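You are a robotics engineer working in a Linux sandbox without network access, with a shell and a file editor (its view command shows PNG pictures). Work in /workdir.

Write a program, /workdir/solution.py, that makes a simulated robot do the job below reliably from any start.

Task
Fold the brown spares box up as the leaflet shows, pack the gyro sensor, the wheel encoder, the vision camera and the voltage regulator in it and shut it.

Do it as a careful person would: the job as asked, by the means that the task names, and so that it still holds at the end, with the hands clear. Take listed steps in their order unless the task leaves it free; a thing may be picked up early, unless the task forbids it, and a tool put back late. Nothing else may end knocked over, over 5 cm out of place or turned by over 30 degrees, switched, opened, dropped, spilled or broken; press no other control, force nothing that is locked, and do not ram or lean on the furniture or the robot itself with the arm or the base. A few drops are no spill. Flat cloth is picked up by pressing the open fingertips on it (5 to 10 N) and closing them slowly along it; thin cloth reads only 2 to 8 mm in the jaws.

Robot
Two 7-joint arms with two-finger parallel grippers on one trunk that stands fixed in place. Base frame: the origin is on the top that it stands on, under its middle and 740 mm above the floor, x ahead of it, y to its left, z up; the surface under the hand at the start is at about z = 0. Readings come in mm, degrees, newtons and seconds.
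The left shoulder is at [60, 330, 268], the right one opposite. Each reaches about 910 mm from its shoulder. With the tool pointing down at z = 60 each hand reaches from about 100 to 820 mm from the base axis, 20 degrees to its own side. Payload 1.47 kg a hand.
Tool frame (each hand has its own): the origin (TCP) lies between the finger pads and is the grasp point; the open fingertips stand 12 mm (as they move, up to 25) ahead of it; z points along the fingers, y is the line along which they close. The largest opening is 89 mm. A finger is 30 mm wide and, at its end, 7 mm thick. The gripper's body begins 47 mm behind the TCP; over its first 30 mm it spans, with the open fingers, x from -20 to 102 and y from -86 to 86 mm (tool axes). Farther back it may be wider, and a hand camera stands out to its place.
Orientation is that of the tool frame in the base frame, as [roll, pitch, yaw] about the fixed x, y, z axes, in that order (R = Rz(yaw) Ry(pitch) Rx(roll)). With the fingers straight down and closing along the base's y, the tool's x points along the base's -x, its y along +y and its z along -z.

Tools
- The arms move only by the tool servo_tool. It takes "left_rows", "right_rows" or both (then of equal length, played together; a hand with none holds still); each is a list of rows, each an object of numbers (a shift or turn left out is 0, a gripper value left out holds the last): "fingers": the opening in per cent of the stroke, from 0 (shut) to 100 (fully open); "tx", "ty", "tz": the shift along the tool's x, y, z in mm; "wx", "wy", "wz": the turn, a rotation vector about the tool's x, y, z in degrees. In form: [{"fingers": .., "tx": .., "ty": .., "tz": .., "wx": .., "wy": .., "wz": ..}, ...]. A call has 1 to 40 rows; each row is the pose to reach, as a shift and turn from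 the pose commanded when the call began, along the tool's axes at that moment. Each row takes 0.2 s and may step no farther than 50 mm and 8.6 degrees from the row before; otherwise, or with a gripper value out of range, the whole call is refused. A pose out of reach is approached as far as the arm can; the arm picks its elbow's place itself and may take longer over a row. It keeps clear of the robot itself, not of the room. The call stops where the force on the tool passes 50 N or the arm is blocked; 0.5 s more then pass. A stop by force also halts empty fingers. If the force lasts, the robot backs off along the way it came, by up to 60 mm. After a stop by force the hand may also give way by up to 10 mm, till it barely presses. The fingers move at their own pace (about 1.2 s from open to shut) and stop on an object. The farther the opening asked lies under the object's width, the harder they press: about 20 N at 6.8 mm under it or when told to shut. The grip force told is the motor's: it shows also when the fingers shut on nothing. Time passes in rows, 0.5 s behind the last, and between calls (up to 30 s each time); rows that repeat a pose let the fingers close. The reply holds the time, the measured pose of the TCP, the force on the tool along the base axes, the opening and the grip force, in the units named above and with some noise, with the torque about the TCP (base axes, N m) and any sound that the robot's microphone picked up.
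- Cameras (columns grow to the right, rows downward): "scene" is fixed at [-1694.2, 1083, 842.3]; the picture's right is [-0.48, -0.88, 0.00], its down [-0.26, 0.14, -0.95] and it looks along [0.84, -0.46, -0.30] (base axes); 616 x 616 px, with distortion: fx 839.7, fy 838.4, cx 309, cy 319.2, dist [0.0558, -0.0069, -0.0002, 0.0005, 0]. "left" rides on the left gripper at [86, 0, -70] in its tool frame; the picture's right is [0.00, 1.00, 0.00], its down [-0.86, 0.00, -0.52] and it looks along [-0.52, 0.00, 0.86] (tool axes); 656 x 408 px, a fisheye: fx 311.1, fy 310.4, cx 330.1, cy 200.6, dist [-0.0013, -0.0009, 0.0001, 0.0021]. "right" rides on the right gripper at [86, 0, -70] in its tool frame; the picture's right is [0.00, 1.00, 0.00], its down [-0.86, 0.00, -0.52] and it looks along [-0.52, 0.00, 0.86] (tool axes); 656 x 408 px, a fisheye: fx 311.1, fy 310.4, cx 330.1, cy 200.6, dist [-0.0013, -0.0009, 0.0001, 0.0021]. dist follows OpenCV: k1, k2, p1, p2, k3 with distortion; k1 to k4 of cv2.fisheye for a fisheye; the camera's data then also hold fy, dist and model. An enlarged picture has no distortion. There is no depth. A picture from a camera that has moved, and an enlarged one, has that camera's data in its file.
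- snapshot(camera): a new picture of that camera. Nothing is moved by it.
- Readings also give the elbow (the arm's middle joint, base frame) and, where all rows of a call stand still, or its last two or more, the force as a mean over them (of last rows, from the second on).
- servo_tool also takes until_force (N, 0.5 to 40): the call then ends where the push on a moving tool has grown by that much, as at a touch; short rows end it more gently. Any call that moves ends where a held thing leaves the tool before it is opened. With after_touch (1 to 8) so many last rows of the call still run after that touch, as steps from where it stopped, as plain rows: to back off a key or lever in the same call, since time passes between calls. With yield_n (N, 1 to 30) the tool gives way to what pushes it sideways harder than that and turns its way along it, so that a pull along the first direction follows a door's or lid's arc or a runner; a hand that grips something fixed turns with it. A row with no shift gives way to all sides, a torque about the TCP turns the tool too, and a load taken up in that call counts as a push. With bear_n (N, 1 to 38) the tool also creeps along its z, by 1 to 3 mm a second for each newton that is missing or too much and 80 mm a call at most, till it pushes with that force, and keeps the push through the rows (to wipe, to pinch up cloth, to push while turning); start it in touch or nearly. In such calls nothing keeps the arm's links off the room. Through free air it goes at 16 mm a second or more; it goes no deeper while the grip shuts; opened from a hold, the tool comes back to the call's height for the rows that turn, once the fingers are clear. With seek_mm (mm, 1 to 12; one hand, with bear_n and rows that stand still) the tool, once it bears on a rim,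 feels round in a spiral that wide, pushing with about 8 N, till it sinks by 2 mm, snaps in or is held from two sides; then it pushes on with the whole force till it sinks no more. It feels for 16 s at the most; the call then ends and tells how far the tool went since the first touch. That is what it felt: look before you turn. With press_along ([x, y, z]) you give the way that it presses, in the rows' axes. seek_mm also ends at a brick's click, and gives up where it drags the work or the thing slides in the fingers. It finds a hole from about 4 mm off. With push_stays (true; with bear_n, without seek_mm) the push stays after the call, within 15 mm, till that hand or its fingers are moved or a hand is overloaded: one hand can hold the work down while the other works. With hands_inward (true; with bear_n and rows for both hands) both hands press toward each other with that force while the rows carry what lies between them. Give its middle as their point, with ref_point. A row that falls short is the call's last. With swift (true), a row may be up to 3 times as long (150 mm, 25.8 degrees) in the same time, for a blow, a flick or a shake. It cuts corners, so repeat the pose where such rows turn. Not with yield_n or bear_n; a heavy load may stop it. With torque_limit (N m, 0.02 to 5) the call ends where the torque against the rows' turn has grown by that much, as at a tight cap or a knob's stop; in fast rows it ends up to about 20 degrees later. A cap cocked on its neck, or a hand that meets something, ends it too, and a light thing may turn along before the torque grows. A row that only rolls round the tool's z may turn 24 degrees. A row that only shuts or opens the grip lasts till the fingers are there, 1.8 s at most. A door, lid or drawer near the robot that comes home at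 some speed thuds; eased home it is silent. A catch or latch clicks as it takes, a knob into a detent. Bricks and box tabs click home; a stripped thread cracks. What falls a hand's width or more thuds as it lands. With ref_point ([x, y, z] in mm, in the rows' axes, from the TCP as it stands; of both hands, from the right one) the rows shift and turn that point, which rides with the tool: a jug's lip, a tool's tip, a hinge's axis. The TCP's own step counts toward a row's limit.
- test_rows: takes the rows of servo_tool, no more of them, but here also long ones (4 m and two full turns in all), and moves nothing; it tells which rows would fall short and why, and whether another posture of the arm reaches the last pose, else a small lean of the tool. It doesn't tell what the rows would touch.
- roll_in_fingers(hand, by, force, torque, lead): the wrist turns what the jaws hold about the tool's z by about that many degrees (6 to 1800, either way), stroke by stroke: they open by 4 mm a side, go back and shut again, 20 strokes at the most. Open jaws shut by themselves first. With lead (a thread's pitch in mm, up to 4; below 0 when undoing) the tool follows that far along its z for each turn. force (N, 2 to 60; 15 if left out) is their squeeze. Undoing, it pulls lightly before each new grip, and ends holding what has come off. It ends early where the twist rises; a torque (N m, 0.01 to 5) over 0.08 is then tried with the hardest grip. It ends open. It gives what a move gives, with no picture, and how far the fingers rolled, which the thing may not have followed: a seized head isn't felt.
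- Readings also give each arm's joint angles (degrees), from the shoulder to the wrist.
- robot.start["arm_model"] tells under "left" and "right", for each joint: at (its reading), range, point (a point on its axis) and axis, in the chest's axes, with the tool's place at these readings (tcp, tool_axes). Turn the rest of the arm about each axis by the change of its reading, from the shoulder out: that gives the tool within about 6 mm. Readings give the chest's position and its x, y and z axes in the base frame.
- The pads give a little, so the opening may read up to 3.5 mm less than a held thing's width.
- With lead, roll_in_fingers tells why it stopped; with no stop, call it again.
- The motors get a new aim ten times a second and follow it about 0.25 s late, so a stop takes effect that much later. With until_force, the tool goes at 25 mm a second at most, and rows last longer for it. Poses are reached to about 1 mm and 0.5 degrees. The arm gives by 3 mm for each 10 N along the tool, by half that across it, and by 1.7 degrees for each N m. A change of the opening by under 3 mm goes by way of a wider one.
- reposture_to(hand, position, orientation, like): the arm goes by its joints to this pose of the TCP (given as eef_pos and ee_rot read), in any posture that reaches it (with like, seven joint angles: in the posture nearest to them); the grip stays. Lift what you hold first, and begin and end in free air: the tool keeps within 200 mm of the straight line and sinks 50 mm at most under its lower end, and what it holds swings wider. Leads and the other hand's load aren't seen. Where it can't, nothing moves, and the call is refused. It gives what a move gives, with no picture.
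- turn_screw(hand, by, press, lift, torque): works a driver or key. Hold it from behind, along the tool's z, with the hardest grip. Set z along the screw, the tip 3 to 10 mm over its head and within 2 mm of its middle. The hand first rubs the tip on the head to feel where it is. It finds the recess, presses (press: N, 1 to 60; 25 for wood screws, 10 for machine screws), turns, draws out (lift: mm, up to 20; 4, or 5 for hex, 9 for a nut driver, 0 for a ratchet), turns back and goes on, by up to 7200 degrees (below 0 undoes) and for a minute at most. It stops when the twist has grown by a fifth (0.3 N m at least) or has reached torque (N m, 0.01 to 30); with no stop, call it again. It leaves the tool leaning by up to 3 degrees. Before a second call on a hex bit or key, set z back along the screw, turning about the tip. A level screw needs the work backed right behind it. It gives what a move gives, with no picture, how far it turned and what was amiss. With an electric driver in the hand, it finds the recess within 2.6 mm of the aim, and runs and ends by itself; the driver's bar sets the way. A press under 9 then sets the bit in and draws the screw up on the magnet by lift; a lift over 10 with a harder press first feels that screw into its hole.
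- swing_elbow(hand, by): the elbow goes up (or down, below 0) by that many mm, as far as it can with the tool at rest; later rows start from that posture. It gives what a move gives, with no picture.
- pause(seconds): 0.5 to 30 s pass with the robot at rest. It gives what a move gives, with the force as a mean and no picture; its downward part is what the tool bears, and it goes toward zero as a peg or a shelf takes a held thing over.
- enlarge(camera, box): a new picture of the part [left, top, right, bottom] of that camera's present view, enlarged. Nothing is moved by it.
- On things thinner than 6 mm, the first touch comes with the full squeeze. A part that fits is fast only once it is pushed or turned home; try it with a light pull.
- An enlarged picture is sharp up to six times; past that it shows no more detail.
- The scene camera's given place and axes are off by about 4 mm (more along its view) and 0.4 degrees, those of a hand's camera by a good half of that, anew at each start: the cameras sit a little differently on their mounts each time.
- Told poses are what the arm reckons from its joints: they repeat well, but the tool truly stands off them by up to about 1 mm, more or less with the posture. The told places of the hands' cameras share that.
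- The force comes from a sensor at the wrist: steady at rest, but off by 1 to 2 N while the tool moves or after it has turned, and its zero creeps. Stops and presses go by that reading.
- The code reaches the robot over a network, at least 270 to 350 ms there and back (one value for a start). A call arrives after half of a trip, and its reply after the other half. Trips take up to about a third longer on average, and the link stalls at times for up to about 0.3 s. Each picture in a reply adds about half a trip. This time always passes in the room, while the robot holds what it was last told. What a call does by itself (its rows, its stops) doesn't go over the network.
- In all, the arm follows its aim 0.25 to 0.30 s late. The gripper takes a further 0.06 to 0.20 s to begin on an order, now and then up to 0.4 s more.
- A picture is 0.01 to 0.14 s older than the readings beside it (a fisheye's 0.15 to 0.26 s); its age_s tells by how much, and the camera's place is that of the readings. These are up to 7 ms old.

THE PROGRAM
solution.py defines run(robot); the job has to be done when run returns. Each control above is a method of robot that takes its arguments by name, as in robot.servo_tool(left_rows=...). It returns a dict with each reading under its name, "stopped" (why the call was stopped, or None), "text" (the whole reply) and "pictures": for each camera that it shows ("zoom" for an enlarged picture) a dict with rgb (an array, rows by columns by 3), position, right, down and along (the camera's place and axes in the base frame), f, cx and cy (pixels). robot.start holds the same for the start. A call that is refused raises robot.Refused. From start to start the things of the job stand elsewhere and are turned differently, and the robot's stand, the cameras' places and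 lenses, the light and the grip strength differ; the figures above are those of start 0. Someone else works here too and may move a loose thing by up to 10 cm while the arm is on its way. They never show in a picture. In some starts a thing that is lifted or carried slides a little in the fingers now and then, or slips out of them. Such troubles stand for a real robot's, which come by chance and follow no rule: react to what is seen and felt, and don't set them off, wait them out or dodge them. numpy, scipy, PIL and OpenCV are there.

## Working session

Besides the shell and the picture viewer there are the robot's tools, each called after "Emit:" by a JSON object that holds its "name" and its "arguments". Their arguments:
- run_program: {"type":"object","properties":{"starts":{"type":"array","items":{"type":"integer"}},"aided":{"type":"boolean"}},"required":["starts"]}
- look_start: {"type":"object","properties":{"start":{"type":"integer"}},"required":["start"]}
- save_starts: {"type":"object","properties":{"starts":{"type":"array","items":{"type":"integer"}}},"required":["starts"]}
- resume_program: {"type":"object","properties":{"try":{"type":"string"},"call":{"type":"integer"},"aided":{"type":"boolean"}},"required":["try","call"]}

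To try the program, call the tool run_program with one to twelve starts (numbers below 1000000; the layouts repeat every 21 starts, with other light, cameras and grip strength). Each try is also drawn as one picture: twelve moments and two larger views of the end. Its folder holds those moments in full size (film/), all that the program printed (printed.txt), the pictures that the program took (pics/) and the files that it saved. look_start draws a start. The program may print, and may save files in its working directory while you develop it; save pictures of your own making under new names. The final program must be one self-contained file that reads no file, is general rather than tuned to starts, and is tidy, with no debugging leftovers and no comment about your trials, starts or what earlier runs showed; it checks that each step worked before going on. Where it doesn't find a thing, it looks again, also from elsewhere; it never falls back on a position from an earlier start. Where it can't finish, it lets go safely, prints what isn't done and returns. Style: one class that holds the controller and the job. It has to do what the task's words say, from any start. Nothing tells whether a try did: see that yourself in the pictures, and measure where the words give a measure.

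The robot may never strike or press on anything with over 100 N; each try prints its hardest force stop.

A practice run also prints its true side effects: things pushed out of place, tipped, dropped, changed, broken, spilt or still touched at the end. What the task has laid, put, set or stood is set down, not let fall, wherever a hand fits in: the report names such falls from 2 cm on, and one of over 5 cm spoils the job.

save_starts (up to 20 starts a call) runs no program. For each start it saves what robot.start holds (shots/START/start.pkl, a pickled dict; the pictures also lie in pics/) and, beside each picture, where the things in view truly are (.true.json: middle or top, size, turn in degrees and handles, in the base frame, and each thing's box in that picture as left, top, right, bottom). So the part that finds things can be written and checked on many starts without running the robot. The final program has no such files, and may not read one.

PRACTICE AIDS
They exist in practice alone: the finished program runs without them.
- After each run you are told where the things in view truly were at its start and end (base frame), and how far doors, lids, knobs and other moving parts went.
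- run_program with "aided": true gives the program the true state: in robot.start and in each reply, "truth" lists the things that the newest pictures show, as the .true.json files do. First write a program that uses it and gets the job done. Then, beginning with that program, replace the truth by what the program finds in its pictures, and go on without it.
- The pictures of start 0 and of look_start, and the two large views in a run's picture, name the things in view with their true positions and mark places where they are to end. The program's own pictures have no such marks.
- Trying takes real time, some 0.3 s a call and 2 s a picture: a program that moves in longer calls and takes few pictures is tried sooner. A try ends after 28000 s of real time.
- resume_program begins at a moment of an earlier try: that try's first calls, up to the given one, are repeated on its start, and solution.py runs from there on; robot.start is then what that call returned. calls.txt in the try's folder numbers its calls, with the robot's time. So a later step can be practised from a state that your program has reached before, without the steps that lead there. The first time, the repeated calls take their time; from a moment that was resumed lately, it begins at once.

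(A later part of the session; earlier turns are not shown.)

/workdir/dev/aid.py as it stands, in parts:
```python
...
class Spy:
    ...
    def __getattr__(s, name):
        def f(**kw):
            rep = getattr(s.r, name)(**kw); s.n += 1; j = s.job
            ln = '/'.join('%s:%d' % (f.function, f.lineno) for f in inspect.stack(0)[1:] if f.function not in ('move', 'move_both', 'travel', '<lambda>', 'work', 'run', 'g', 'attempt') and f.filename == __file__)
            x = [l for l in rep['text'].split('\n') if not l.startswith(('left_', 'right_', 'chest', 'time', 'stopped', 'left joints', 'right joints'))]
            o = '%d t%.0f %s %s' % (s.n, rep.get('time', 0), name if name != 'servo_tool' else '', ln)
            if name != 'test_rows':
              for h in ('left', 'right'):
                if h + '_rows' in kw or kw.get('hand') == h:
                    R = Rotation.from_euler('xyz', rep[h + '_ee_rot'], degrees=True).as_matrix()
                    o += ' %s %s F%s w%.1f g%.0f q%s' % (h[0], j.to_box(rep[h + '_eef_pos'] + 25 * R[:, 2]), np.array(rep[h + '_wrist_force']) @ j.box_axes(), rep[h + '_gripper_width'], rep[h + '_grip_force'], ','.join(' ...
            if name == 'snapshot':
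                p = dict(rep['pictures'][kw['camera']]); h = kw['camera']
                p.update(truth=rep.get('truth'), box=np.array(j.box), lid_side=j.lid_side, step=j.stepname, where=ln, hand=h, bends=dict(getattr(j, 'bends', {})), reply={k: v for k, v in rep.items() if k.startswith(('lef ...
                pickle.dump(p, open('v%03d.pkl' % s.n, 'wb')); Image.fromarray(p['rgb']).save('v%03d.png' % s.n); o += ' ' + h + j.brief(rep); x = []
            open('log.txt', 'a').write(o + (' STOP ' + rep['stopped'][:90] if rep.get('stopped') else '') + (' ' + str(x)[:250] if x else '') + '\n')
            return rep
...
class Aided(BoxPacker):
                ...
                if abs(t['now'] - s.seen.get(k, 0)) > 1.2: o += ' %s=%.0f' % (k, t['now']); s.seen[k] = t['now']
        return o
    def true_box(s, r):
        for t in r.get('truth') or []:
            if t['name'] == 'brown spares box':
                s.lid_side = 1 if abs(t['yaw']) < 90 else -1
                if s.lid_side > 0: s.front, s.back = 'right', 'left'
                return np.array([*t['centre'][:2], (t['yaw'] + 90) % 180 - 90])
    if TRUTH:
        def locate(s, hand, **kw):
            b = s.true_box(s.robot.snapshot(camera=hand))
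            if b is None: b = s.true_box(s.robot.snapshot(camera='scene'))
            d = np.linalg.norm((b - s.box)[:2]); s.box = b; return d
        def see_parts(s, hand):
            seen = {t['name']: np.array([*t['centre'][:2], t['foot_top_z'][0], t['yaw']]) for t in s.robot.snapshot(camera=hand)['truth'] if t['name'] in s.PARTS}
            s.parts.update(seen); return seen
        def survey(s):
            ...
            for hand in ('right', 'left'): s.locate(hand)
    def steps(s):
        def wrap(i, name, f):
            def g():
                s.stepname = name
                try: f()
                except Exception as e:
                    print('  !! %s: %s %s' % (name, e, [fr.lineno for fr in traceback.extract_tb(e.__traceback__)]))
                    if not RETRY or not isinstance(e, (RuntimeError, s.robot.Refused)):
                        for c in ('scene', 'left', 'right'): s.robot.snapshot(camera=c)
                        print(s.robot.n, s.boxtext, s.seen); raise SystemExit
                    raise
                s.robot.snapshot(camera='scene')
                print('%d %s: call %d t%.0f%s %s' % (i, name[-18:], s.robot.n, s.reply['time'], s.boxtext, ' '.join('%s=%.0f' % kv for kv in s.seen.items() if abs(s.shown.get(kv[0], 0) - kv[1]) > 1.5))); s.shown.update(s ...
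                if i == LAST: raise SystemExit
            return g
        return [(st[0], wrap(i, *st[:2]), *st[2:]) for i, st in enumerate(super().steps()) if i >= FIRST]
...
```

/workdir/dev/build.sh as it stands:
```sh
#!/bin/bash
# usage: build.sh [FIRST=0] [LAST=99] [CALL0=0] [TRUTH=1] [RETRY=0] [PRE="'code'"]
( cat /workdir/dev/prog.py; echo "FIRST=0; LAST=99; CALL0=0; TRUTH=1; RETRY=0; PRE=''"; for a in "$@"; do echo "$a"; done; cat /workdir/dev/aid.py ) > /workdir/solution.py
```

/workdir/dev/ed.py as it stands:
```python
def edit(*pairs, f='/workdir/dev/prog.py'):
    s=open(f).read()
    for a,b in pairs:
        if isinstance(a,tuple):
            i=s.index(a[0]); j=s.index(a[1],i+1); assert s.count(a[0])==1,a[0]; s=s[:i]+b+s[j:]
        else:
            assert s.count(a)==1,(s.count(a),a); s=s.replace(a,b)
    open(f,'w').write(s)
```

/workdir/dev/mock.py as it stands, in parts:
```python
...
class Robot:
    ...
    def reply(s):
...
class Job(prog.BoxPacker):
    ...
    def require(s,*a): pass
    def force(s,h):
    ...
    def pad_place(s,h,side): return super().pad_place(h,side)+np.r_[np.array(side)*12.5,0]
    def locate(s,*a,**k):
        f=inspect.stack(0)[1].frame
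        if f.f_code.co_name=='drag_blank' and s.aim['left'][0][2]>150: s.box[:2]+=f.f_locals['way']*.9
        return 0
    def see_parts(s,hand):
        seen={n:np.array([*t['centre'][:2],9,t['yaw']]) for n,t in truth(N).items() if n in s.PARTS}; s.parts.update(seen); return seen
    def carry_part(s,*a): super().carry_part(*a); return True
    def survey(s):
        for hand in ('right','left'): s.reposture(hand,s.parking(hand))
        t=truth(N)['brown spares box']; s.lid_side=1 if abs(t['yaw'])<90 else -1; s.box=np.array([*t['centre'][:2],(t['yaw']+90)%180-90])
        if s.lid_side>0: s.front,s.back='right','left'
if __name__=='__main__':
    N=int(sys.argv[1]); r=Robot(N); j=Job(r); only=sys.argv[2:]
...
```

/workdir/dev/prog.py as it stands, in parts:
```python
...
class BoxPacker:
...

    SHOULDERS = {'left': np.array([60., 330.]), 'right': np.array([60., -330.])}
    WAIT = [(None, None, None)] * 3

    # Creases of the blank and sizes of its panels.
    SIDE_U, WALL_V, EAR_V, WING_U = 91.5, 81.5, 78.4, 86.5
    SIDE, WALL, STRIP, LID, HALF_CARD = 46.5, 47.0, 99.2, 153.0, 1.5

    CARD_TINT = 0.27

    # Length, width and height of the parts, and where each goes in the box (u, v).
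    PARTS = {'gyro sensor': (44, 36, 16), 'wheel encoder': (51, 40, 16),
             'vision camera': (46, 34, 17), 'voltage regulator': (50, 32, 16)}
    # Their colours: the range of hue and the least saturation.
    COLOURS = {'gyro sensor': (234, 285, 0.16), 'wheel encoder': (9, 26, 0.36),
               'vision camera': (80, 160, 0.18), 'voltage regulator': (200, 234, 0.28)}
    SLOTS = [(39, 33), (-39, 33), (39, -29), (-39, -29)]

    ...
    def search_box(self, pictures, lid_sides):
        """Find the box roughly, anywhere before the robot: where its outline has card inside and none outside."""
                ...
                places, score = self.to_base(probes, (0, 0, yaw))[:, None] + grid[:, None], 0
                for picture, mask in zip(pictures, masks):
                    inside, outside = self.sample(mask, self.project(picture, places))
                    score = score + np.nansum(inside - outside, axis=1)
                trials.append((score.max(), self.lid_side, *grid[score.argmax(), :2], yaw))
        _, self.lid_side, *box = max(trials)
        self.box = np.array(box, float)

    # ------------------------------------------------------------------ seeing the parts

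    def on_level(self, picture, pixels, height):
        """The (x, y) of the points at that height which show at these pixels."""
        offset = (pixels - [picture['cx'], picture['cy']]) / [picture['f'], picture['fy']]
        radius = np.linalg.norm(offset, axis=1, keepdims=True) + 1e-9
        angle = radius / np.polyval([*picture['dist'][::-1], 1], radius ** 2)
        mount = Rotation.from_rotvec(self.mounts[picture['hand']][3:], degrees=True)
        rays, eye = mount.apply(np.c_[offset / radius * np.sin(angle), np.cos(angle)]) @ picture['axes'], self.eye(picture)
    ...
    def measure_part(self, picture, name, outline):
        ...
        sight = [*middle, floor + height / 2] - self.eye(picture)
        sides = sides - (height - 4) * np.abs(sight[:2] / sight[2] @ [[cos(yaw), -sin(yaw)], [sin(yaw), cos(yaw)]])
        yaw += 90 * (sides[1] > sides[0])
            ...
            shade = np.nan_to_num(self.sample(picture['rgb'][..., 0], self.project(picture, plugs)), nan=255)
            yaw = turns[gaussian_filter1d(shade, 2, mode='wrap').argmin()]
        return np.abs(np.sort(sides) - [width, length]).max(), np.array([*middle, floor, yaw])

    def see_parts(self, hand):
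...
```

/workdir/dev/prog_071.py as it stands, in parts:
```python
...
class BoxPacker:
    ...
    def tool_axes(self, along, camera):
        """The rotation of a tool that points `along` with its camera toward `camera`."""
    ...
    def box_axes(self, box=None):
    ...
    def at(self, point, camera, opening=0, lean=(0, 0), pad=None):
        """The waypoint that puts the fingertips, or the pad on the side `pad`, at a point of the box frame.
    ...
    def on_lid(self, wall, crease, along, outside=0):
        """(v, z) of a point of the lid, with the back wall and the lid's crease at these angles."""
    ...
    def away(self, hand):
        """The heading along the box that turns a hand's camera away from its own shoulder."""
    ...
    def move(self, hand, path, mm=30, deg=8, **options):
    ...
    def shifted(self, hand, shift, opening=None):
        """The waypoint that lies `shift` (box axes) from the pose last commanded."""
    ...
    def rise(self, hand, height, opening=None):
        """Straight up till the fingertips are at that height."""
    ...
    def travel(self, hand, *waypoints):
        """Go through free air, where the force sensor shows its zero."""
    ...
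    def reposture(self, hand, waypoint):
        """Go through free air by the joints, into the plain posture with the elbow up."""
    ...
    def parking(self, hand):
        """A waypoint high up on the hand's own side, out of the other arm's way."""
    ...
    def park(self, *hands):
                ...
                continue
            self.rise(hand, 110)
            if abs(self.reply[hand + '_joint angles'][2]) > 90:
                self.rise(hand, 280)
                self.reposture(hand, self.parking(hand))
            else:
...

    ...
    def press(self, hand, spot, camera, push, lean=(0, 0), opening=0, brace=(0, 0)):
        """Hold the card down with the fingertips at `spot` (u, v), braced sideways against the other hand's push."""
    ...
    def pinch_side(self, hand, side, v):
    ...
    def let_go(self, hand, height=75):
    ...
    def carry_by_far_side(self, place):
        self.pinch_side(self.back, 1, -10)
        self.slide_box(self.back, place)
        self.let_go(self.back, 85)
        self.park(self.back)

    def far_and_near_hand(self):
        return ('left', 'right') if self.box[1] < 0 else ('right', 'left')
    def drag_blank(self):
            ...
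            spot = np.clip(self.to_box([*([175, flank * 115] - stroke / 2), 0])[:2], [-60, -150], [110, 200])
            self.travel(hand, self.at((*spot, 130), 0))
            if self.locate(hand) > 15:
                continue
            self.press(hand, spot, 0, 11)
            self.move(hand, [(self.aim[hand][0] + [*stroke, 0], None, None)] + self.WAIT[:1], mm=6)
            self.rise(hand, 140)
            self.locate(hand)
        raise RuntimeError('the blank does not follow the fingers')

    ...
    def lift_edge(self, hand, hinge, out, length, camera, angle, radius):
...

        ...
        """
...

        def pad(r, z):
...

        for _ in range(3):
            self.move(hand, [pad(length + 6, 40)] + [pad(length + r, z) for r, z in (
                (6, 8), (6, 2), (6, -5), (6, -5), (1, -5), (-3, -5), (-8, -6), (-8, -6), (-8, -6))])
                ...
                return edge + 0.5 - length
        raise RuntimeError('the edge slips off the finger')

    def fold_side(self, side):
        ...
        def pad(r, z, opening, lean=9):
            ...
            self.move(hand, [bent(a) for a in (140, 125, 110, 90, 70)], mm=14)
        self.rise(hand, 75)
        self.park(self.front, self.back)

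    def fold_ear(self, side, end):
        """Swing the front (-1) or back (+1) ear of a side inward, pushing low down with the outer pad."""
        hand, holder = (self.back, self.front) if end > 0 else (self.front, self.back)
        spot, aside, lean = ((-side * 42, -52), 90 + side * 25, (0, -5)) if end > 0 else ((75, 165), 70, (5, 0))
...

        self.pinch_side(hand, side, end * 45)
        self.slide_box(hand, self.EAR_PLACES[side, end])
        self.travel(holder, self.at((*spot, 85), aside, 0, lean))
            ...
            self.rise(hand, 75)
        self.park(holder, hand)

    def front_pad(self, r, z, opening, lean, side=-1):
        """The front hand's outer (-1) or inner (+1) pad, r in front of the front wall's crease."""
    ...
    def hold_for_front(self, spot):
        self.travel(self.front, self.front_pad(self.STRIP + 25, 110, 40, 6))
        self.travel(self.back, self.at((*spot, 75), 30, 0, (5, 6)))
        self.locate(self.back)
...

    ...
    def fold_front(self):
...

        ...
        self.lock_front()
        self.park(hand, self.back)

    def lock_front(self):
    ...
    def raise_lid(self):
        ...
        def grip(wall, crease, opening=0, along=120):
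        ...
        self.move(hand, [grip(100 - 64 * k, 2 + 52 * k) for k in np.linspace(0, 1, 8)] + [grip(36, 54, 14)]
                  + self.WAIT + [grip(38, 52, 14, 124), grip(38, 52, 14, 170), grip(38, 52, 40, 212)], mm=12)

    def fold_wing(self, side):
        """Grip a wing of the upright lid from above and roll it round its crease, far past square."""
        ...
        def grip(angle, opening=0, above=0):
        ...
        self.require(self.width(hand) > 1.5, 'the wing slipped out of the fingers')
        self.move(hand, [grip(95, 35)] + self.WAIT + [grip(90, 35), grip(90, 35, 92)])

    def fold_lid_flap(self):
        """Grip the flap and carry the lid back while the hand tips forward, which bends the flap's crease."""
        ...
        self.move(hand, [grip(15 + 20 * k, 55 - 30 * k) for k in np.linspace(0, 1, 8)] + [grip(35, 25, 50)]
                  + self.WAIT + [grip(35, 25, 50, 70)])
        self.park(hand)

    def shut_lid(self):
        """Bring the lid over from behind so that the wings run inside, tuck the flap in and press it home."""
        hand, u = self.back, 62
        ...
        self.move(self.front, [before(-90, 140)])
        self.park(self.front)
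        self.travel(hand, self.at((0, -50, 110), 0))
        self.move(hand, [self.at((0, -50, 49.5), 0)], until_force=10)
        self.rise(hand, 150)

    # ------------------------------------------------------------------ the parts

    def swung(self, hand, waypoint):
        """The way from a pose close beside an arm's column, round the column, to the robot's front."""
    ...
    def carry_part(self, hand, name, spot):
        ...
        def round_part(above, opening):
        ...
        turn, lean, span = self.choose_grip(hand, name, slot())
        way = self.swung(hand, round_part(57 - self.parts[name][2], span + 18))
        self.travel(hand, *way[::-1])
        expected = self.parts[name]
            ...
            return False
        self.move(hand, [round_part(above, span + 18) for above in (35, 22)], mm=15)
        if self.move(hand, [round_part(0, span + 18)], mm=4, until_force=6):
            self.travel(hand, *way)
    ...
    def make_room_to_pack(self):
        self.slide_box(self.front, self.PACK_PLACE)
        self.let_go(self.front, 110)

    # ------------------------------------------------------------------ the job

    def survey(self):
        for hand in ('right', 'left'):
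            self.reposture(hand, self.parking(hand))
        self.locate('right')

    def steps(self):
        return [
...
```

```bash
cd /workdir/dev && python3 - <<'E'
from ed import edit
edit(("sides - (height - 4) *","sides - (height - 7) *"),
("""    # ------------------------------------------------------------------ seeing the parts
""","""    def locate(self, hand, slack=3):
        \"\"\"Correct the box's place, which may be off by about `slack` mm, from where the hand stands.\"\"\"
        met = self.fit_box([self.picture(hand)], np.geomspace(2 * slack, 2, 4), (slack, 4))
        self.require(met > 0.3, 'the box is not where it was left')

    def look_from_above(self, hand):
        height = max(200, self.on_lid(self.bends['back wall'], self.bends['lid'], 190)[1] + 105)
        position = np.array([np.clip(self.box[0] + 40, 185, 255), self.box[1] + 30 * self.lid_side, height])
        self.rise(hand, height - 90)
        self.travel(hand, (position, self.parking(hand)[1], 89))
        return self.picture(hand)

    def inspect(self, hand, bends):
        \"\"\"Check from above that the box stands folded as expected.\"\"\"
        self.bends.update(bends)
        picture = self.look_from_above(hand)
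        met = self.fit_box([picture], (12, 6, 3, 2), (8, 8))
        self.require(met > 0.4, 'the box does not look as it should')

    def find_box(self, lid_sides):
        \"\"\"Look for the box from both hands' parking places, and then from nearer.\"\"\"
        pictures = [self.picture(hand) for hand in self.SHOULDERS]
        for hand in self.SHOULDERS:
            self.search_box(pictures, lid_sides)
            if self.fit_box(pictures, (20, 10, 5, 3)) > 0.4:
                return
            position, rotation, _ = self.parking(hand)
            self.travel(hand, (position * [0.8, 0.35, 1.1], rotation, 89))
            pictures.append(self.picture(hand))
            self.park(hand)
        self.search_box(pictures, lid_sides)
        self.require(self.fit_box(pictures, (20, 10, 5, 3)) > 0.3, 'the box is nowhere to be seen')

    def survey(self):
        \"\"\"Find the blank, and look at it from three sides with each camera to learn how these sit on the hands.\"\"\"
        for hand in ('right', 'left'):
            self.reposture(hand, self.parking(hand))
        self.find_box((-1, 1))
        self.front, self.back = ('left', 'right')[::-self.lid_side]
        pictures = []
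        for hand in (self.back, self.front):
            for heading, height in ((0, 200), (90, 130), (180, 170)):
                camera = self.box_axes((0, 0, 0)) @ [cos(heading), sin(heading) * sin(self.away(hand)), 0]
                position = np.array([200, 130 * np.sign(self.box[1]), height])
                self.travel(hand, (position, self.tool_axes([0, 0, -1], camera), 89))
                pictures.append(self.picture(hand))
            self.park(hand)
        self.require(self.fit_box(pictures, (12, 6, 3, 2), calibrate=True) > 0.5, 'the views of the blank disagree')

    # ------------------------------------------------------------------ seeing the parts
"""),
(("    def survey(self):\n        for hand in ('right', 'left'):\n            self.reposture(hand, self.parking(hand))\n        self.locate","    def steps(self):"),""),
(("            self.travel(hand, self.at((*spot, 130), 0))","        raise RuntimeError('the blank does not follow"),"""            self.travel(hand, self.at((*spot, 130), 0))
            self.locate(hand)
            self.press(hand, spot, 0, 11)
            self.move(hand, [(self.aim[hand][0] + [*stroke, 0], None, None)] + self.WAIT[:1], mm=6)
            self.box = self.box + [*stroke / 1.5, 0]
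            self.travel(hand, self.shifted(hand, [0, 0, 60]), self.above_box(hand))
            self.locate(hand, 18)
"""),
(("    def look_from_above(self, hand):","    def find_box("),'''    def above_box(self, hand):
        """The waypoint from which a hand's camera shows the whole box."""
        height = max(200, self.on_lid(self.bends['back wall'], self.bends['lid'], 190)[1] + 105)
        position = np.array([np.clip(self.box[0] + 40, 185, 255), self.box[1] + 30 * self.lid_side, height])
        return position, self.parking(hand)[1], 89

    def inspect(self, hand, bends):
        """Check from above that the box stands folded as expected."""
        self.bends.update(bends)
        self.travel(hand, self.above_box(hand))
        picture = self.picture(hand)
        met = self.fit_box([picture], (12, 6, 3, 2), (8, 8))
        self.require(met > 0.4, 'the box does not look as it should')

'''),
# lift_edge
(("        for _ in range(3):\n            self.move(hand, [pad(length + 6, 40)]","        raise RuntimeError('the edge slips off"),"""        def arc(start, end):
            return [pad(edge - np.interp(a, [0, 12], [edge - length + depth, 11]) + radius * (cos(a) - 1),
                        radius * sin(a)) for a in range(start, end + 1, 6)] + self.WAIT[:2]

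        for _ in range(3):
            self.move(hand, [pad(length + r, z) for r, z in ((6, 40), (6, 8), (6, 2), (6, -3), (6, -3), (1, -3))])
            for depth in (4, 6, 8, 10):
                self.move(hand, [pad(length - depth, -1 - 0.62 * depth)] + self.WAIT[:2])
                if self.force(hand)[:2] @ out > 8:
                    break
            edge = (self.pad_place(hand, out)[:2] - hinge) @ out
            self.move(hand, arc(0, 24))
            if self.force(hand)[:2] @ out > 3:
                self.move(hand, arc(24, angle))
                return edge + 0.5 - length
"""),
("""        self.rise(hand, 75)
        self.park(self.front, self.back)

    def fold_ear""","""        self.rise(hand, 75)
        self.park(self.front, self.back)
        word = self.WORDS[side]
        self.inspect(self.back, {word + ' side': 86, word + ' front ear': -12, word + ' back ear': -12})

    def fold_ear"""),
("    CARD_TINT = 0.27\n","    WORDS = {1: 'far', -1: 'near'}\n    CARD_TINT = 0.27\n"),
("""        self.pinch_side(hand, side, end * 45)
""","""        self.park(holder)
        self.pinch_side(hand, side, end * 45)
"""),
("""        self.park(holder, hand)
""","""        self.park(holder)
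        self.inspect(hand, {f"{self.WORDS[side]} {'back' if end > 0 else 'front'} ear": 89})
"""),
("""        self.travel(self.front, self.front_pad(self.STRIP + 25, 110, 40, 6))
""","""        self.park(self.back)
        self.travel(self.front, self.front_pad(self.STRIP + 25, 110, 40, 6))
"""),
("""        self.park(self.front, self.back)

    def fold_front""","""        self.park(self.front)
        self.rise(self.back, 110)
        self.inspect(self.back, {'front wall': 21, 'wall top': 11, 'inner wall': 10})

    def fold_front"""),
("""        self.park(hand, self.back)
""","""        self.rise(hand, 110)
        self.park(self.back)
        self.inspect(hand, {'front wall': 89, 'wall top': 86, 'inner wall': 95})
"""),
("""grip(38, 52, 40, 212)], mm=12)
""","""grip(38, 52, 40, 212)], mm=12)
        self.inspect(hand, {'back wall': 40, 'lid': 47})
"""),
("""[grip(90, 35), grip(90, 35, 92)])
""","""[grip(90, 35), grip(90, 35, 92)])
        self.inspect(hand, {self.WORDS[side] + ' wing': 89, 'flap': -26})
"""),
("""[grip(35, 25, 50, 70)])
        self.park(hand)
""","""[grip(35, 25, 50, 70)])
        self.park(hand)
        self.inspect(hand, {'back wall': 13, 'lid': 31, 'flap': 68})
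        self.park(hand)
"""),
("""        self.rise(hand, 150)
""","""        self.rise(hand, 150)
        self.inspect(hand, {'back wall': 88, 'lid': 92, 'flap': 87})
        self.park(hand)
"""),
("""        self.park(self.front)
        self.travel(hand, self.at((0, -50, 110), 0))
""","""        self.park(self.front)
        self.inspect(hand, {'back wall': 88, 'lid': 90, 'flap': 87})
        self.travel(hand, self.at((0, -50, 110), 0))
"""),
("""        self.pinch_side(self.back, 1, -10)
""","""        self.park(self.front)
        self.pinch_side(self.back, 1, -10)
"""),
("""        self.let_go(self.front, 110)
""","""        self.let_go(self.front, 110)
        self.inspect(self.front, {})
"""),
("""        self.rise(hand, 110)
        return held
""","""        self.rise(hand, 110)
        self.travel(hand, self.above_box(hand))
        return held
"""),
("""        way = self.swung(hand, round_part(57 - self.parts[name][2], span + 18))
""","""        way = self.swung(hand, round_part(57 - self.parts[name][2], 89))
"""),
("""        self.move(hand, [round_part(above, span + 18) for above in (35, 22)], mm=15)
""","""        self.move(hand, [(None, None, span + 18)] + [round_part(above, span + 18) for above in (35, 22)], mm=15)
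"""),
("""            yaw = turns[gaussian_filter1d(shade, 2, mode='wrap').argmin()]
""","""            yaw = turns[gaussian_filter1d(shade, 2, mode='wrap').argmin()]
            middle += 3 * np.array([cos(yaw), sin(yaw)])
"""),
)
s=open('aid.py').read()
i=s.index("    if TRUTH:"); k=s.index("    def steps(s):")
s=s[:i]+'''    last = None; met = 0; worst = 0
    def say(s, o): open('log.txt', 'a').write('%d    %s\\n' % (s.robot.n, o))
    def fit_box(s, *a, **k):
        s.met = super().fit_box(*a, **k); side = s.lid_side, s.front, s.back; b = s.true_box(s.last); s.lid_side, s.front, s.back = side
        if b is not None:
            T = {t['name'][17:].replace('lid wing', 'wing').replace('lid flap', 'flap').replace('left', 'far' if s.lid_side < 0 else 'near').replace('right', 'near' if s.lid_side < 0 else 'far'): t['now'] for t in s.last['truth'] if 'now' in t}
            s.say('FIT met %.2f err %s %s' % (s.met, s.box - b, ' '.join('%s %.0f/%.0f' % (n, s.bends[n], v) for n, v in T.items() if n in s.bends and abs(s.bends[n] - v) > 4))); s.worst = max(s.worst, np.abs(s.box - b).max())
            if TRUTH: s.box = b
        else: s.say('FIT met %.2f %s' % (s.met, s.box))
        return 1 if TRUTH else s.met
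    def see_parts(s, hand):
        seen = super().see_parts(hand)
        T = {t['name']: np.array([*t['centre'][:2], t['foot_top_z'][0], t['yaw']]) for t in s.last.get('truth') or [] if t['name'] in s.PARTS}
        s.say('PARTS ' + ' '.join('%s%s' % (n[:4], s.parts[n] - T.get(n, 0)) for n in seen))
        if TRUTH > 1: s.parts.update(T); return list(T)
        return seen
'''+s[k:]
s=s.replace("p = dict(rep['pictures'][kw['camera']]); h = kw['camera']","p = dict(rep['pictures'][kw['camera']]); h = kw['camera']; j.last = rep")
s=s.replace("hand=h, bends=","hand=h, mounts=dict(j.mounts), greys=dict(j.greys), bends=")
s=s.replace("print('%d %s: call %d t%.0f%s %s' % (i, name[-18:], s.robot.n, s.reply['time'], s.boxtext, ' '.join('%s=%.0f' % kv for kv in s.seen.items() if abs(s.shown.get(kv[0], 0) - kv[1]) > 1.5))); s.shown.update(s.seen)","open('steps.txt', 'a').write('%d %s: call %d t%.0f e%.1f%s %s\\n' % (i, name[-18:], s.robot.n, s.reply['time'], s.worst, s.boxtext, ' '.join('%s=%.0f' % kv for kv in s.seen.items() if abs(s.shown.get(kv[0], 0) - kv[1]) > 1.5))); s.shown.update(s.seen); s.worst = 0")
s=s.replace("print('  !! %s: %s %s' % (name, e,","print('  !! call %d %s: %s %s' % (s.robot.n, name, str(e)[:150],")
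open('aid.py','w').write(s)
s=open('mock.py').read()
i=s.index("    def locate(s"); k=s.index("    def see_parts")
s=s[:i]+"    def fit_box(s,*a,**k): return 1\n    def picture(s,h): return None\n"+s[k:]
s=s.replace("    def survey(s):\n        for hand in ('right','left'): s.reposture(hand,s.parking(hand))\n","    def find_box(s,*a):\n").replace("        if s.lid_side>0: s.front,s.back='right','left'\n","")
open('mock.py','w').write(s)
E
cp prog_071.py /tmp/p71.py; (time M=5 python3 mock.py 1) 2>&1 | head -50
```

```text
1 blank into reach: axis 2 l@[185, -190, 175] L589
1  the far side up: axis 1 r@[205, -213, 192] L444/658
1 the near side up: oth 4 l@[93, -125, 110] L209/258/656
1 ear front ear in: mast -12 l@[146, -22, 10] L688
1  the front strip: leaf 2 r@[265, -138, 6] L535/714/719 s1
1 near back ear in: mast -7 r@[128, -50, 27] L688
1 near back ear in: own 4 r@[161, -121, 8] L688
1 near back ear in: q4 1 r@[161, -121, 8] L688
1 se the back wall: own 3 r@[253, -265, 83] L794
1 se the back wall: q4 0 r@[253, -265, 83] L794
1 fold the flap: arms -11 r@[246, -26, 224] L209/258/846 WH
1  the gyro sensor: mast -7 l@[-3, 162, 13] L972/990
1  the gyro sensor: own 2 l@[-3, 162, 13] L972/990
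1  the gyro sensor: q4 0 l@[-3, 162, 13] L972/990
1 he wheel encoder: axis -21 l@[147, 227, 64] L974/990
1 he wheel encoder: q4 4 l@[69, 193, 16] L969/990
1 he vision camera: q4 2 l@[141, 162, 13] L969/990
1 oltage regulator: own -3 l@[213, 198, 12] L972/990
1 oltage regulator: q4 -5 l@[213, 198, 12] L972/990
1 shut the lid: own 0 l@[250, 91, 84] L870
1 shut the lid: q4 -2 l@[250, 91, 84] L870
1 shut the lid: leaf -1 r@[260, -117, 8] L868 s1

real	0m11.761s
user	0m11.701s
sys	0m0.138s
```

```bash
cd /workdir/dev && M=5 python3 mock.py 8 2>&1 | head -40
```

```text
8 the near side up: oth 4 r@[93, 125, 110] L209/258/656
8 ear front ear in: mast -12 r@[146, 22, 10] L688
8 near back ear in: mast -7 l@[128, 50, 27] L688
8 near back ear in: own 4 l@[161, 121, 8] L688
8 near back ear in: q4 1 l@[161, 121, 8] L688
8 se the back wall: own 3 l@[253, 265, 83] L794
8 se the back wall: q4 0 l@[253, 265, 83] L794
8 fold the flap: arms -11 l@[246, 26, 224] L209/258/846 HW
8  the gyro sensor: own -1 r@[203, -462, 13] L969/990
8  the gyro sensor: q4 -3 r@[203, -462, 13] L969/990
8 he wheel encoder: own -3 r@[131, -492, 13] L972/990
8 he wheel encoder: axis 2 r@[164, -470, 61] L963/990
8 he wheel encoder: q4 -5 r@[131, -492, 13] L972/990
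8 he wheel encoder: q7 -1 r@[172, -194, 61] L974/990
8 he vision camera: axis -25 r@[73, -459, 64] L963/990
8 he vision camera: q4 1 r@[59, -462, 16] L972/990
8 oltage regulator: own 0 r@[-13, -498, 13] L972/990
8 oltage regulator: q4 -1 r@[-13, -498, 13] L972/990
8 oltage regulator: q7 0 r@[-13, -498, 61] L963/990
8 shut the lid: own 0 r@[250, -91, 84] L870
8 shut the lid: q4 -2 r@[250, -91, 84] L870
```

```bash
cd /workdir && dev/build.sh TRUTH=1 && python3 -c "import ast;ast.parse(open('solution.py').read())"
```

```text
(no output)
```

Emit:
{"name": "run_program", "arguments": {"starts": [101,107,113,110], "aided": true}}

```text
start 101: the program ran to its end; ended at 1045 s after 412 calls; force stops 0; side effects: none; picture: runs/072_start101/film.png
truly, at the start (base frame, mm): brown spares box middle [126.0, -167.0, 2.0], turned 178.0 degrees; gyro sensor middle [-3.0, 162.0, 17.0], turned -100.0 degrees; brown spares box inside top [126.0, -169.0, 3.0], turned 178.0 degrees; wheel encoder middle [69.0, 192.0, 17.0], turned -93.0 degrees; vision camera middle [141.0, 162.0, 18.0], turned -86.0 degrees; voltage regulator middle [213.0, 198.0, 17.0], turned -79.0 degrees; leaflet middle [453.0, -88.0, 133.0], turned -96.0 degrees; brown spares box left front ear middle [245.0, -64.0, 2.0], turned to -0.0 degrees (shut 90.0, open 0.0); brown spares box left side middle [241.0, -172.0, 2.0], turned to 0.0 degrees (shut 90.0, open 0.0); spares board middle [105.0, 180.0, 5.0], turned -90.0 degrees
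truly, at the end (base frame, mm): brown spares box middle [199.0, -4.0, 2.0], turned -179.0 degrees; gyro sensor middle [237.0, -38.0, 11.0], turned -89.0 degrees; brown spares box inside top [199.0, -5.0, 3.0], turned -179.0 degrees; wheel encoder middle [160.0, -43.0, 11.0], turned -92.0 degrees; vision camera middle [237.0, 24.0, 12.0], turned -90.0 degrees; voltage regulator middle [159.0, 22.0, 11.0], turned 91.0 degrees; leaflet middle [457.0, -86.0, 133.0], turned -95.0 degrees; brown spares box left back ear middle [265.0, -82.0, 25.0], turned to 89.5 degrees (shut 90.0, open 0.0); brown spares box wall top middle [198.0, 75.0, 49.0], turned to 83.0 degrees (shut 90.0, open 0.0); brown spares box left front ear middle [261.0, 75.0, 26.0], turned to 89.6 degrees (shut 90.0, open 0.0); brown spares box back wall middle [200.0, -86.0, 25.0], turned to 87.3 degrees (shut 90.0, open 0.0); spares board middle [105.0, 180.0, 5.0], turned -90.0 degrees; brown spares box front wall middle [198.0, 78.0, 25.0], turned to 89.4 degrees (shut 90.0, open 0.0); brown spares box lid flap middle [198.0, 66.0, 31.0], turned to 87.2 degrees (shut 90.0, open 0.0); brown spares box inner wall middle [198.0, 71.0, 26.0], turned to 96.1 degrees (shut 90.0, open 0.0); brown spares box right back ear middle [134.0, -83.0, 25.0], turned to 89.5 degrees (shut 90.0, open 0.0)
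truly, parts that move: brown spares box left front ear turns from 90 (shut) to 0 (open) degrees: -0 at the start, -31.4 to 165.1 on the way, 89.6 at the end; brown spares box left side turns from 90 (shut) to 0 (open) degrees: 0 at the start, 0 to 147.8 on the way, 89.1 at the end; brown spares box left back ear turns from 90 (shut) to 0 (open) degrees: 0 at the start, -31.3 to 167.9 on the way, 89.5 at the end; brown spares box left lid wing turns from 90 (shut) to 0 (open) degrees: 0 at the start, 0 to 94.6 on the way, 89.5 at the end; brown spares box lid turns from 90 (shut) to 0 (open) degrees: 0 at the start, -2.2 to 92.3 on the way, 92.3 at the end; brown spares box back wall turns from 90 (shut) to 0 (open) degrees: -0 at the start, -0.3 to 89.1 on the way, 87.3 at the end; brown spares box lid flap turns from 90 (shut) to 0 (open) degrees: 0 at the start, -28.3 to 117.7 on the way, 87.2 at the end; brown spares box right lid wing turns from 90 (shut) to 0 (open) degrees: 0 at the start, 0 to 95.3 on the way, 88.4 at the end

start 107: the program ran to its end; ended at 984 s after 386 calls; force stops 0; side effects: none; picture: runs/072_start107/film.png
truly, at the start (base frame, mm): brown spares box middle [84.0, -167.0, 2.0], turned -176.0 degrees; gyro sensor middle [-3.0, 162.0, 17.0], turned -100.0 degrees; brown spares box inside top [84.0, -168.0, 3.0], turned -176.0 degrees; wheel encoder middle [69.0, 192.0, 17.0], turned -93.0 degrees; vision camera middle [141.0, 162.0, 18.0], turned -86.0 degrees; voltage regulator middle [213.0, 198.0, 17.0], turned -79.0 degrees; leaflet middle [494.0, -123.0, 133.0], turned -72.0 degrees; brown spares box left front ear middle [192.0, -52.0, 2.0], turned to -0.0 degrees (shut 90.0, open 0.0); brown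 spares box left side middle [199.0, -159.0, 2.0], turned to 0.0 degrees (shut 90.0, open 0.0); brown spares box inner wall middle [73.0, -8.0, 2.0], turned to 0.0 degrees (shut 90.0, open 0.0); brown spares box wall top middle [75.0, -35.0, 2.0], turned to -0.0 degrees (shut 90.0, open 0.0); brown spares box front wall middle [77.0, -62.0, 2.0], turned to -0.0 degrees (shut 90.0, open 0.0); spares board middle [105.0, 180.0, 5.0], turned -90.0 degrees; brown spares box left back ear middle [206.0, -263.0, 2.0], turned to 0.0 degrees (shut 90.0, open 0.0)
truly, at the end (base frame, mm): brown spares box middle [215.0, -85.0, 2.0], turned -180.0 degrees; gyro sensor middle [252.0, -121.0, 11.0], turned -90.0 degrees; brown spares box inside top [215.0, -86.0, 3.0], turned -180.0 degrees; wheel encoder middle [177.0, -120.0, 11.0], turned -84.0 degrees; vision camera middle [255.0, -57.0, 12.0], turned 0.0 degrees; voltage regulator middle [213.0, 198.0, 17.0], turned -79.0 degrees; brown spares box wall top middle [215.0, -6.0, 49.0], turned to 83.0 degrees (shut 90.0, open 0.0); brown spares box left front ear middle [277.0, -6.0, 26.0], turned to 89.6 degrees (shut 90.0, open 0.0); brown spares box inner wall middle [215.0, -10.0, 26.0], turned to 96.0 degrees (shut 90.0, open 0.0); brown spares box left side middle [307.0, -84.0, 25.0], turned to 88.9 degrees (shut 90.0, open 0.0); brown spares box front wall middle [215.0, -3.0, 25.0], turned to 89.4 degrees (shut 90.0, open 0.0); brown spares box left back ear middle [281.0, -163.0, 25.0], turned to 89.2 degrees (shut 90.0, open 0.0); brown spares box right side middle [123.0, -85.0, 25.0], turned to 88.9 degrees (shut 90.0, open 0.0); brown spares box right back ear middle [150.0, -163.0, 25.0], turned to 89.8 degrees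 (shut 90.0, open 0.0); brown spares box back wall middle [216.0, -189.0, 8.0], turned to 16.0 degrees (shut 90.0, open 0.0); brown spares box left lid wing middle [303.0, -254.0, 84.0], turned to 88.6 degrees (shut 90.0, open 0.0)
truly, parts that move: brown spares box left front ear turns from 90 (shut) to 0 (open) degrees: -0 at the start, -38.5 to 165.3 on the way, 89.6 at the end; brown spares box left side turns from 90 (shut) to 0 (open) degrees: 0 at the start, 0 to 149.4 on the way, 88.9 at the end; brown spares box inner wall turns from 90 (shut) to 0 (open) degrees: 0 at the start, 0 to 108.7 on the way, 96 at the end; brown spares box wall top turns from 90 (shut) to 0 (open) degrees: -0 at the start, -0 to 97.6 on the way, 83 at the end; brown spares box front wall turns from 90 (shut) to 0 (open) degrees: -0 at the start, -0 to 90.7 on the way, 89.4 at the end; brown spares box left back ear turns from 90 (shut) to 0 (open) degrees: 0 at the start, -38.5 to 167.2 on the way, 89.2 at the end; brown spares box left lid wing turns from 90 (shut) to 0 (open) degrees: 0 at the start, -0.4 to 94.8 on the way, 88.6 at the end; brown spares box lid turns from 90 (shut) to 0 (open) degrees: 0 at the start, -2.3 to 85.1 on the way, 29.4 at the end
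  !! call 383 pack the vision camera: left hand out of reach, approached as far as the arm can: row 1 (row 1: the arm would meet the other arm; short by 5.0 mm and 4.0 degrees) [1114, 1035, 990, 982, 236, 199, 187, 144]
386  box [215. -85.   2.] y-180 t0 {'LS': 88.9, 'LBE': 89.4, 'LFE': 88.8, 'RS': 88.9, 'RBE': 90.1, 'RFE': 89.6, 'FW': 89.4, 'WT': 83.5, 'IW': 96.0, 'LF': 67.0, 'BW': 16.0, 'LLW': 88.6, 'L': 29.3, 'RLW': 89.4}

start 113: the program ran to its end; ended at 1029 s after 396 calls; force stops 0; side effects: none; picture: runs/072_start113/film.png
truly, at the start (base frame, mm): brown spares box middle [173.0, -165.0, 2.0], turned 2.0 degrees; gyro sensor middle [203.0, -462.0, 17.0], turned 80.0 degrees; brown spares box inside top [173.0, -163.0, 3.0], turned 2.0 degrees; wheel encoder middle [131.0, -492.0, 17.0], turned 87.0 degrees; vision camera middle [59.0, -462.0, 18.0], turned 94.0 degrees; voltage regulator middle [-13.0, -498.0, 17.0], turned 101.0 degrees; brown spares box right back ear middle [284.0, -56.0, 2.0], turned to 0.0 degrees (shut 90.0, open 0.0); brown spares box right lid wing middle [270.0, 47.0, 2.0], turned to 0.0 degrees (shut 90.0, open 0.0); brown spares box right side middle [288.0, -160.0, 2.0], turned to 0.0 degrees (shut 90.0, open 0.0); brown spares box right front ear middle [292.0, -268.0, 2.0], turned to -0.0 degrees (shut 90.0, open 0.0); brown spares box back wall middle [169.0, -59.0, 2.0], turned to -0.0 degrees (shut 90.0, open 0.0); brown spares box lid middle [165.0, 40.0, 2.0], turned to 0.0 degrees (shut 90.0, open 0.0); spares board middle [95.0, -480.0, 5.0], turned 90.0 degrees; brown spares box lid flap middle [162.0, 136.0, 2.0], turned to 0.0 degrees (shut 90.0, open 0.0)
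truly, at the end (base frame, mm): brown spares box middle [199.0, 2.0, 2.0], turned -1.0 degrees; brown spares box wall top middle [198.0, -77.0, 49.0], turned to 82.1 degrees (shut 90.0, open 0.0); brown spares box right back ear middle [266.0, 80.0, 25.0], turned to 89.5 degrees (shut 90.0, open 0.0); brown spares box back wall middle [200.0, 85.0, 25.0], turned to 87.3 degrees (shut 90.0, open 0.0); brown spares box front wall middle [198.0, -80.0, 25.0], turned to 89.4 degrees (shut 90.0, open 0.0); brown spares box inner wall middle [198.0, -73.0, 26.0], turned to 97.0 degrees (shut 90.0, open 0.0); brown spares box lid flap middle [198.0, -68.0, 29.0], turned to 86.8 degrees (shut 90.0, open 0.0); spares board middle [95.0, -480.0, 5.0], turned 90.0 degrees; brown spares box lid middle [199.0, 9.0, 48.0], turned to 92.8 degrees (shut 90.0, open 0.0); brown spares box right lid wing middle [287.0, 5.0, 30.0], turned to 89.1 degrees (shut 90.0, open 0.0); brown spares box right side middle [291.0, 1.0, 25.0], turned to 89.2 degrees (shut 90.0, open 0.0)
truly, parts that move: brown spares box right back ear turns from 90 (shut) to 0 (open) degrees: 0 at the start, -27.9 to 168.3 on the way, 89.5 at the end; brown spares box right lid wing turns from 90 (shut) to 0 (open) degrees: 0 at the start, 0 to 94.2 on the way, 89.1 at the end; brown spares box right side turns from 90 (shut) to 0 (open) degrees: 0 at the start, 0 to 146.9 on the way, 89.2 at the end; brown spares box right front ear turns from 90 (shut) to 0 (open) degrees: -0 at the start, -27.9 to 165.5 on the way, 89.6 at the end; brown spares box back wall turns from 90 (shut) to 0 (open) degrees: -0 at the start, -0.1 to 87.3 on the way, 87.3 at the end; brown spares box lid turns from 90 (shut) to 0 (open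) degrees: 0 at the start, -2.5 to 92.8 on the way, 92.8 at the end; brown spares box lid flap turns from 90 (shut) to 0 (open) degrees: 0 at the start, -27 to 118.5 on the way, 86.8 at the end; brown spares box inner wall turns from 90 (shut) to 0 (open) degrees: 0 at the start, 0 to 108.8 on the way, 97 at the end

start 110: the program ran to its end; ended at 1051 s after 401 calls; force stops 0; side effects: none; picture: runs/072_start110/film.png
truly, at the start (base frame, mm): brown spares box middle [163.0, -140.0, 2.0], turned -175.0 degrees; gyro sensor middle [-3.0, 162.0, 17.0], turned -100.0 degrees; brown spares box inside top [163.0, -142.0, 3.0], turned -175.0 degrees; wheel encoder middle [69.0, 192.0, 17.0], turned -93.0 degrees; vision camera middle [141.0, 162.0, 18.0], turned -86.0 degrees; voltage regulator middle [213.0, 198.0, 17.0], turned -79.0 degrees; leaflet middle [485.0, -147.0, 133.0], turned -83.0 degrees; brown spares box left side middle [277.0, -130.0, 2.0], turned to 0.0 degrees (shut 90.0, open 0.0); brown spares box left front ear middle [267.0, -23.0, 2.0], turned to -0.0 degrees (shut 90.0, open 0.0); brown spares box left back ear middle [286.0, -234.0, 2.0], turned to 0.0 degrees (shut 90.0, open 0.0); brown spares box left lid wing middle [286.0, -338.0, 2.0], turned to 0.0 degrees (shut 90.0, open 0.0); brown spares box front wall middle [153.0, -35.0, 2.0], turned to -0.0 degrees (shut 90.0, open 0.0); brown spares box wall top middle [151.0, -9.0, 2.0], turned to -0.0 degrees (shut 90.0, open 0.0); brown spares box inner wall middle [148.0, 18.0, 2.0], turned to 0.0 degrees (shut 90.0, open 0.0); brown spares box back wall middle [172.0, -245.0, 2.0], turned to -0.0 degrees (shut 90.0, open 0.0); spares board middle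 [105.0, 180.0, 5.0], turned -90.0 degrees
truly, at the end (base frame, mm): brown spares box middle [199.0, -6.0, 2.0], turned -179.0 degrees; gyro sensor middle [238.0, -42.0, 11.0], turned -89.0 degrees; wheel encoder middle [160.0, -47.0, 11.0], turned -92.0 degrees; vision camera middle [236.0, 21.0, 12.0], turned -90.0 degrees; voltage regulator middle [159.0, 20.0, 11.0], turned 90.0 degrees; leaflet middle [485.0, -147.0, 133.0], turned -83.0 degrees; brown spares box left back ear middle [265.0, -84.0, 25.0], turned to 89.5 degrees (shut 90.0, open 0.0); brown spares box wall top middle [198.0, 73.0, 49.0], turned to 81.6 degrees (shut 90.0, open 0.0); brown spares box left front ear middle [261.0, 73.0, 25.0], turned to 89.6 degrees (shut 90.0, open 0.0); brown spares box back wall middle [200.0, -88.0, 25.0], turned to 87.3 degrees (shut 90.0, open 0.0); spares board middle [105.0, 180.0, 5.0], turned -90.0 degrees; brown spares box front wall middle [198.0, 76.0, 25.0], turned to 89.4 degrees (shut 90.0, open 0.0); brown spares box inner wall middle [198.0, 69.0, 26.0], turned to 97.4 degrees (shut 90.0, open 0.0); brown spares box lid flap middle [198.0, 64.0, 30.0], turned to 87.1 degrees (shut 90.0, open 0.0); brown spares box right back ear middle [135.0, -85.0, 25.0], turned to 89.5 degrees (shut 90.0, open 0.0); brown spares box lid middle [199.0, -13.0, 49.0], turned to 92.5 degrees (shut 90.0, open 0.0)
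truly, parts that move: brown spares box left side turns from 90 (shut) to 0 (open) degrees: 0 at the start, 0 to 147.8 on the way, 89.1 at the end; brown spares box left front ear turns from 90 (shut) to 0 (open) degrees: -0 at the start, -31.8 to 165 on the way, 89.6 at the end; brown spares box left back ear turns from 90 (shut) to 0 (open) degrees: 0 at the start, -31.8 to 165.7 on the way, 89.5 at the end; brown spares box left lid wing turns from 90 (shut) to 0 (open) degrees: 0 at the start, 0 to 93.4 on the way, 87.6 at the end; brown spares box front wall turns from 90 (shut) to 0 (open) degrees: -0 at the start, -0 to 90.6 on the way, 89.4 at the end; brown spares box wall top turns from 90 (shut) to 0 (open) degrees: -0 at the start, -0 to 97.9 on the way, 81.6 at the end; brown spares box inner wall turns from 90 (shut) to 0 (open) degrees: 0 at the start, 0 to 109.2 on the way, 97.4 at the end; brown spares box back wall turns from 90 (shut) to 0 (open) degrees: -0 at the start, -0.1 to 88.2 on the way, 87.3 at the end
```

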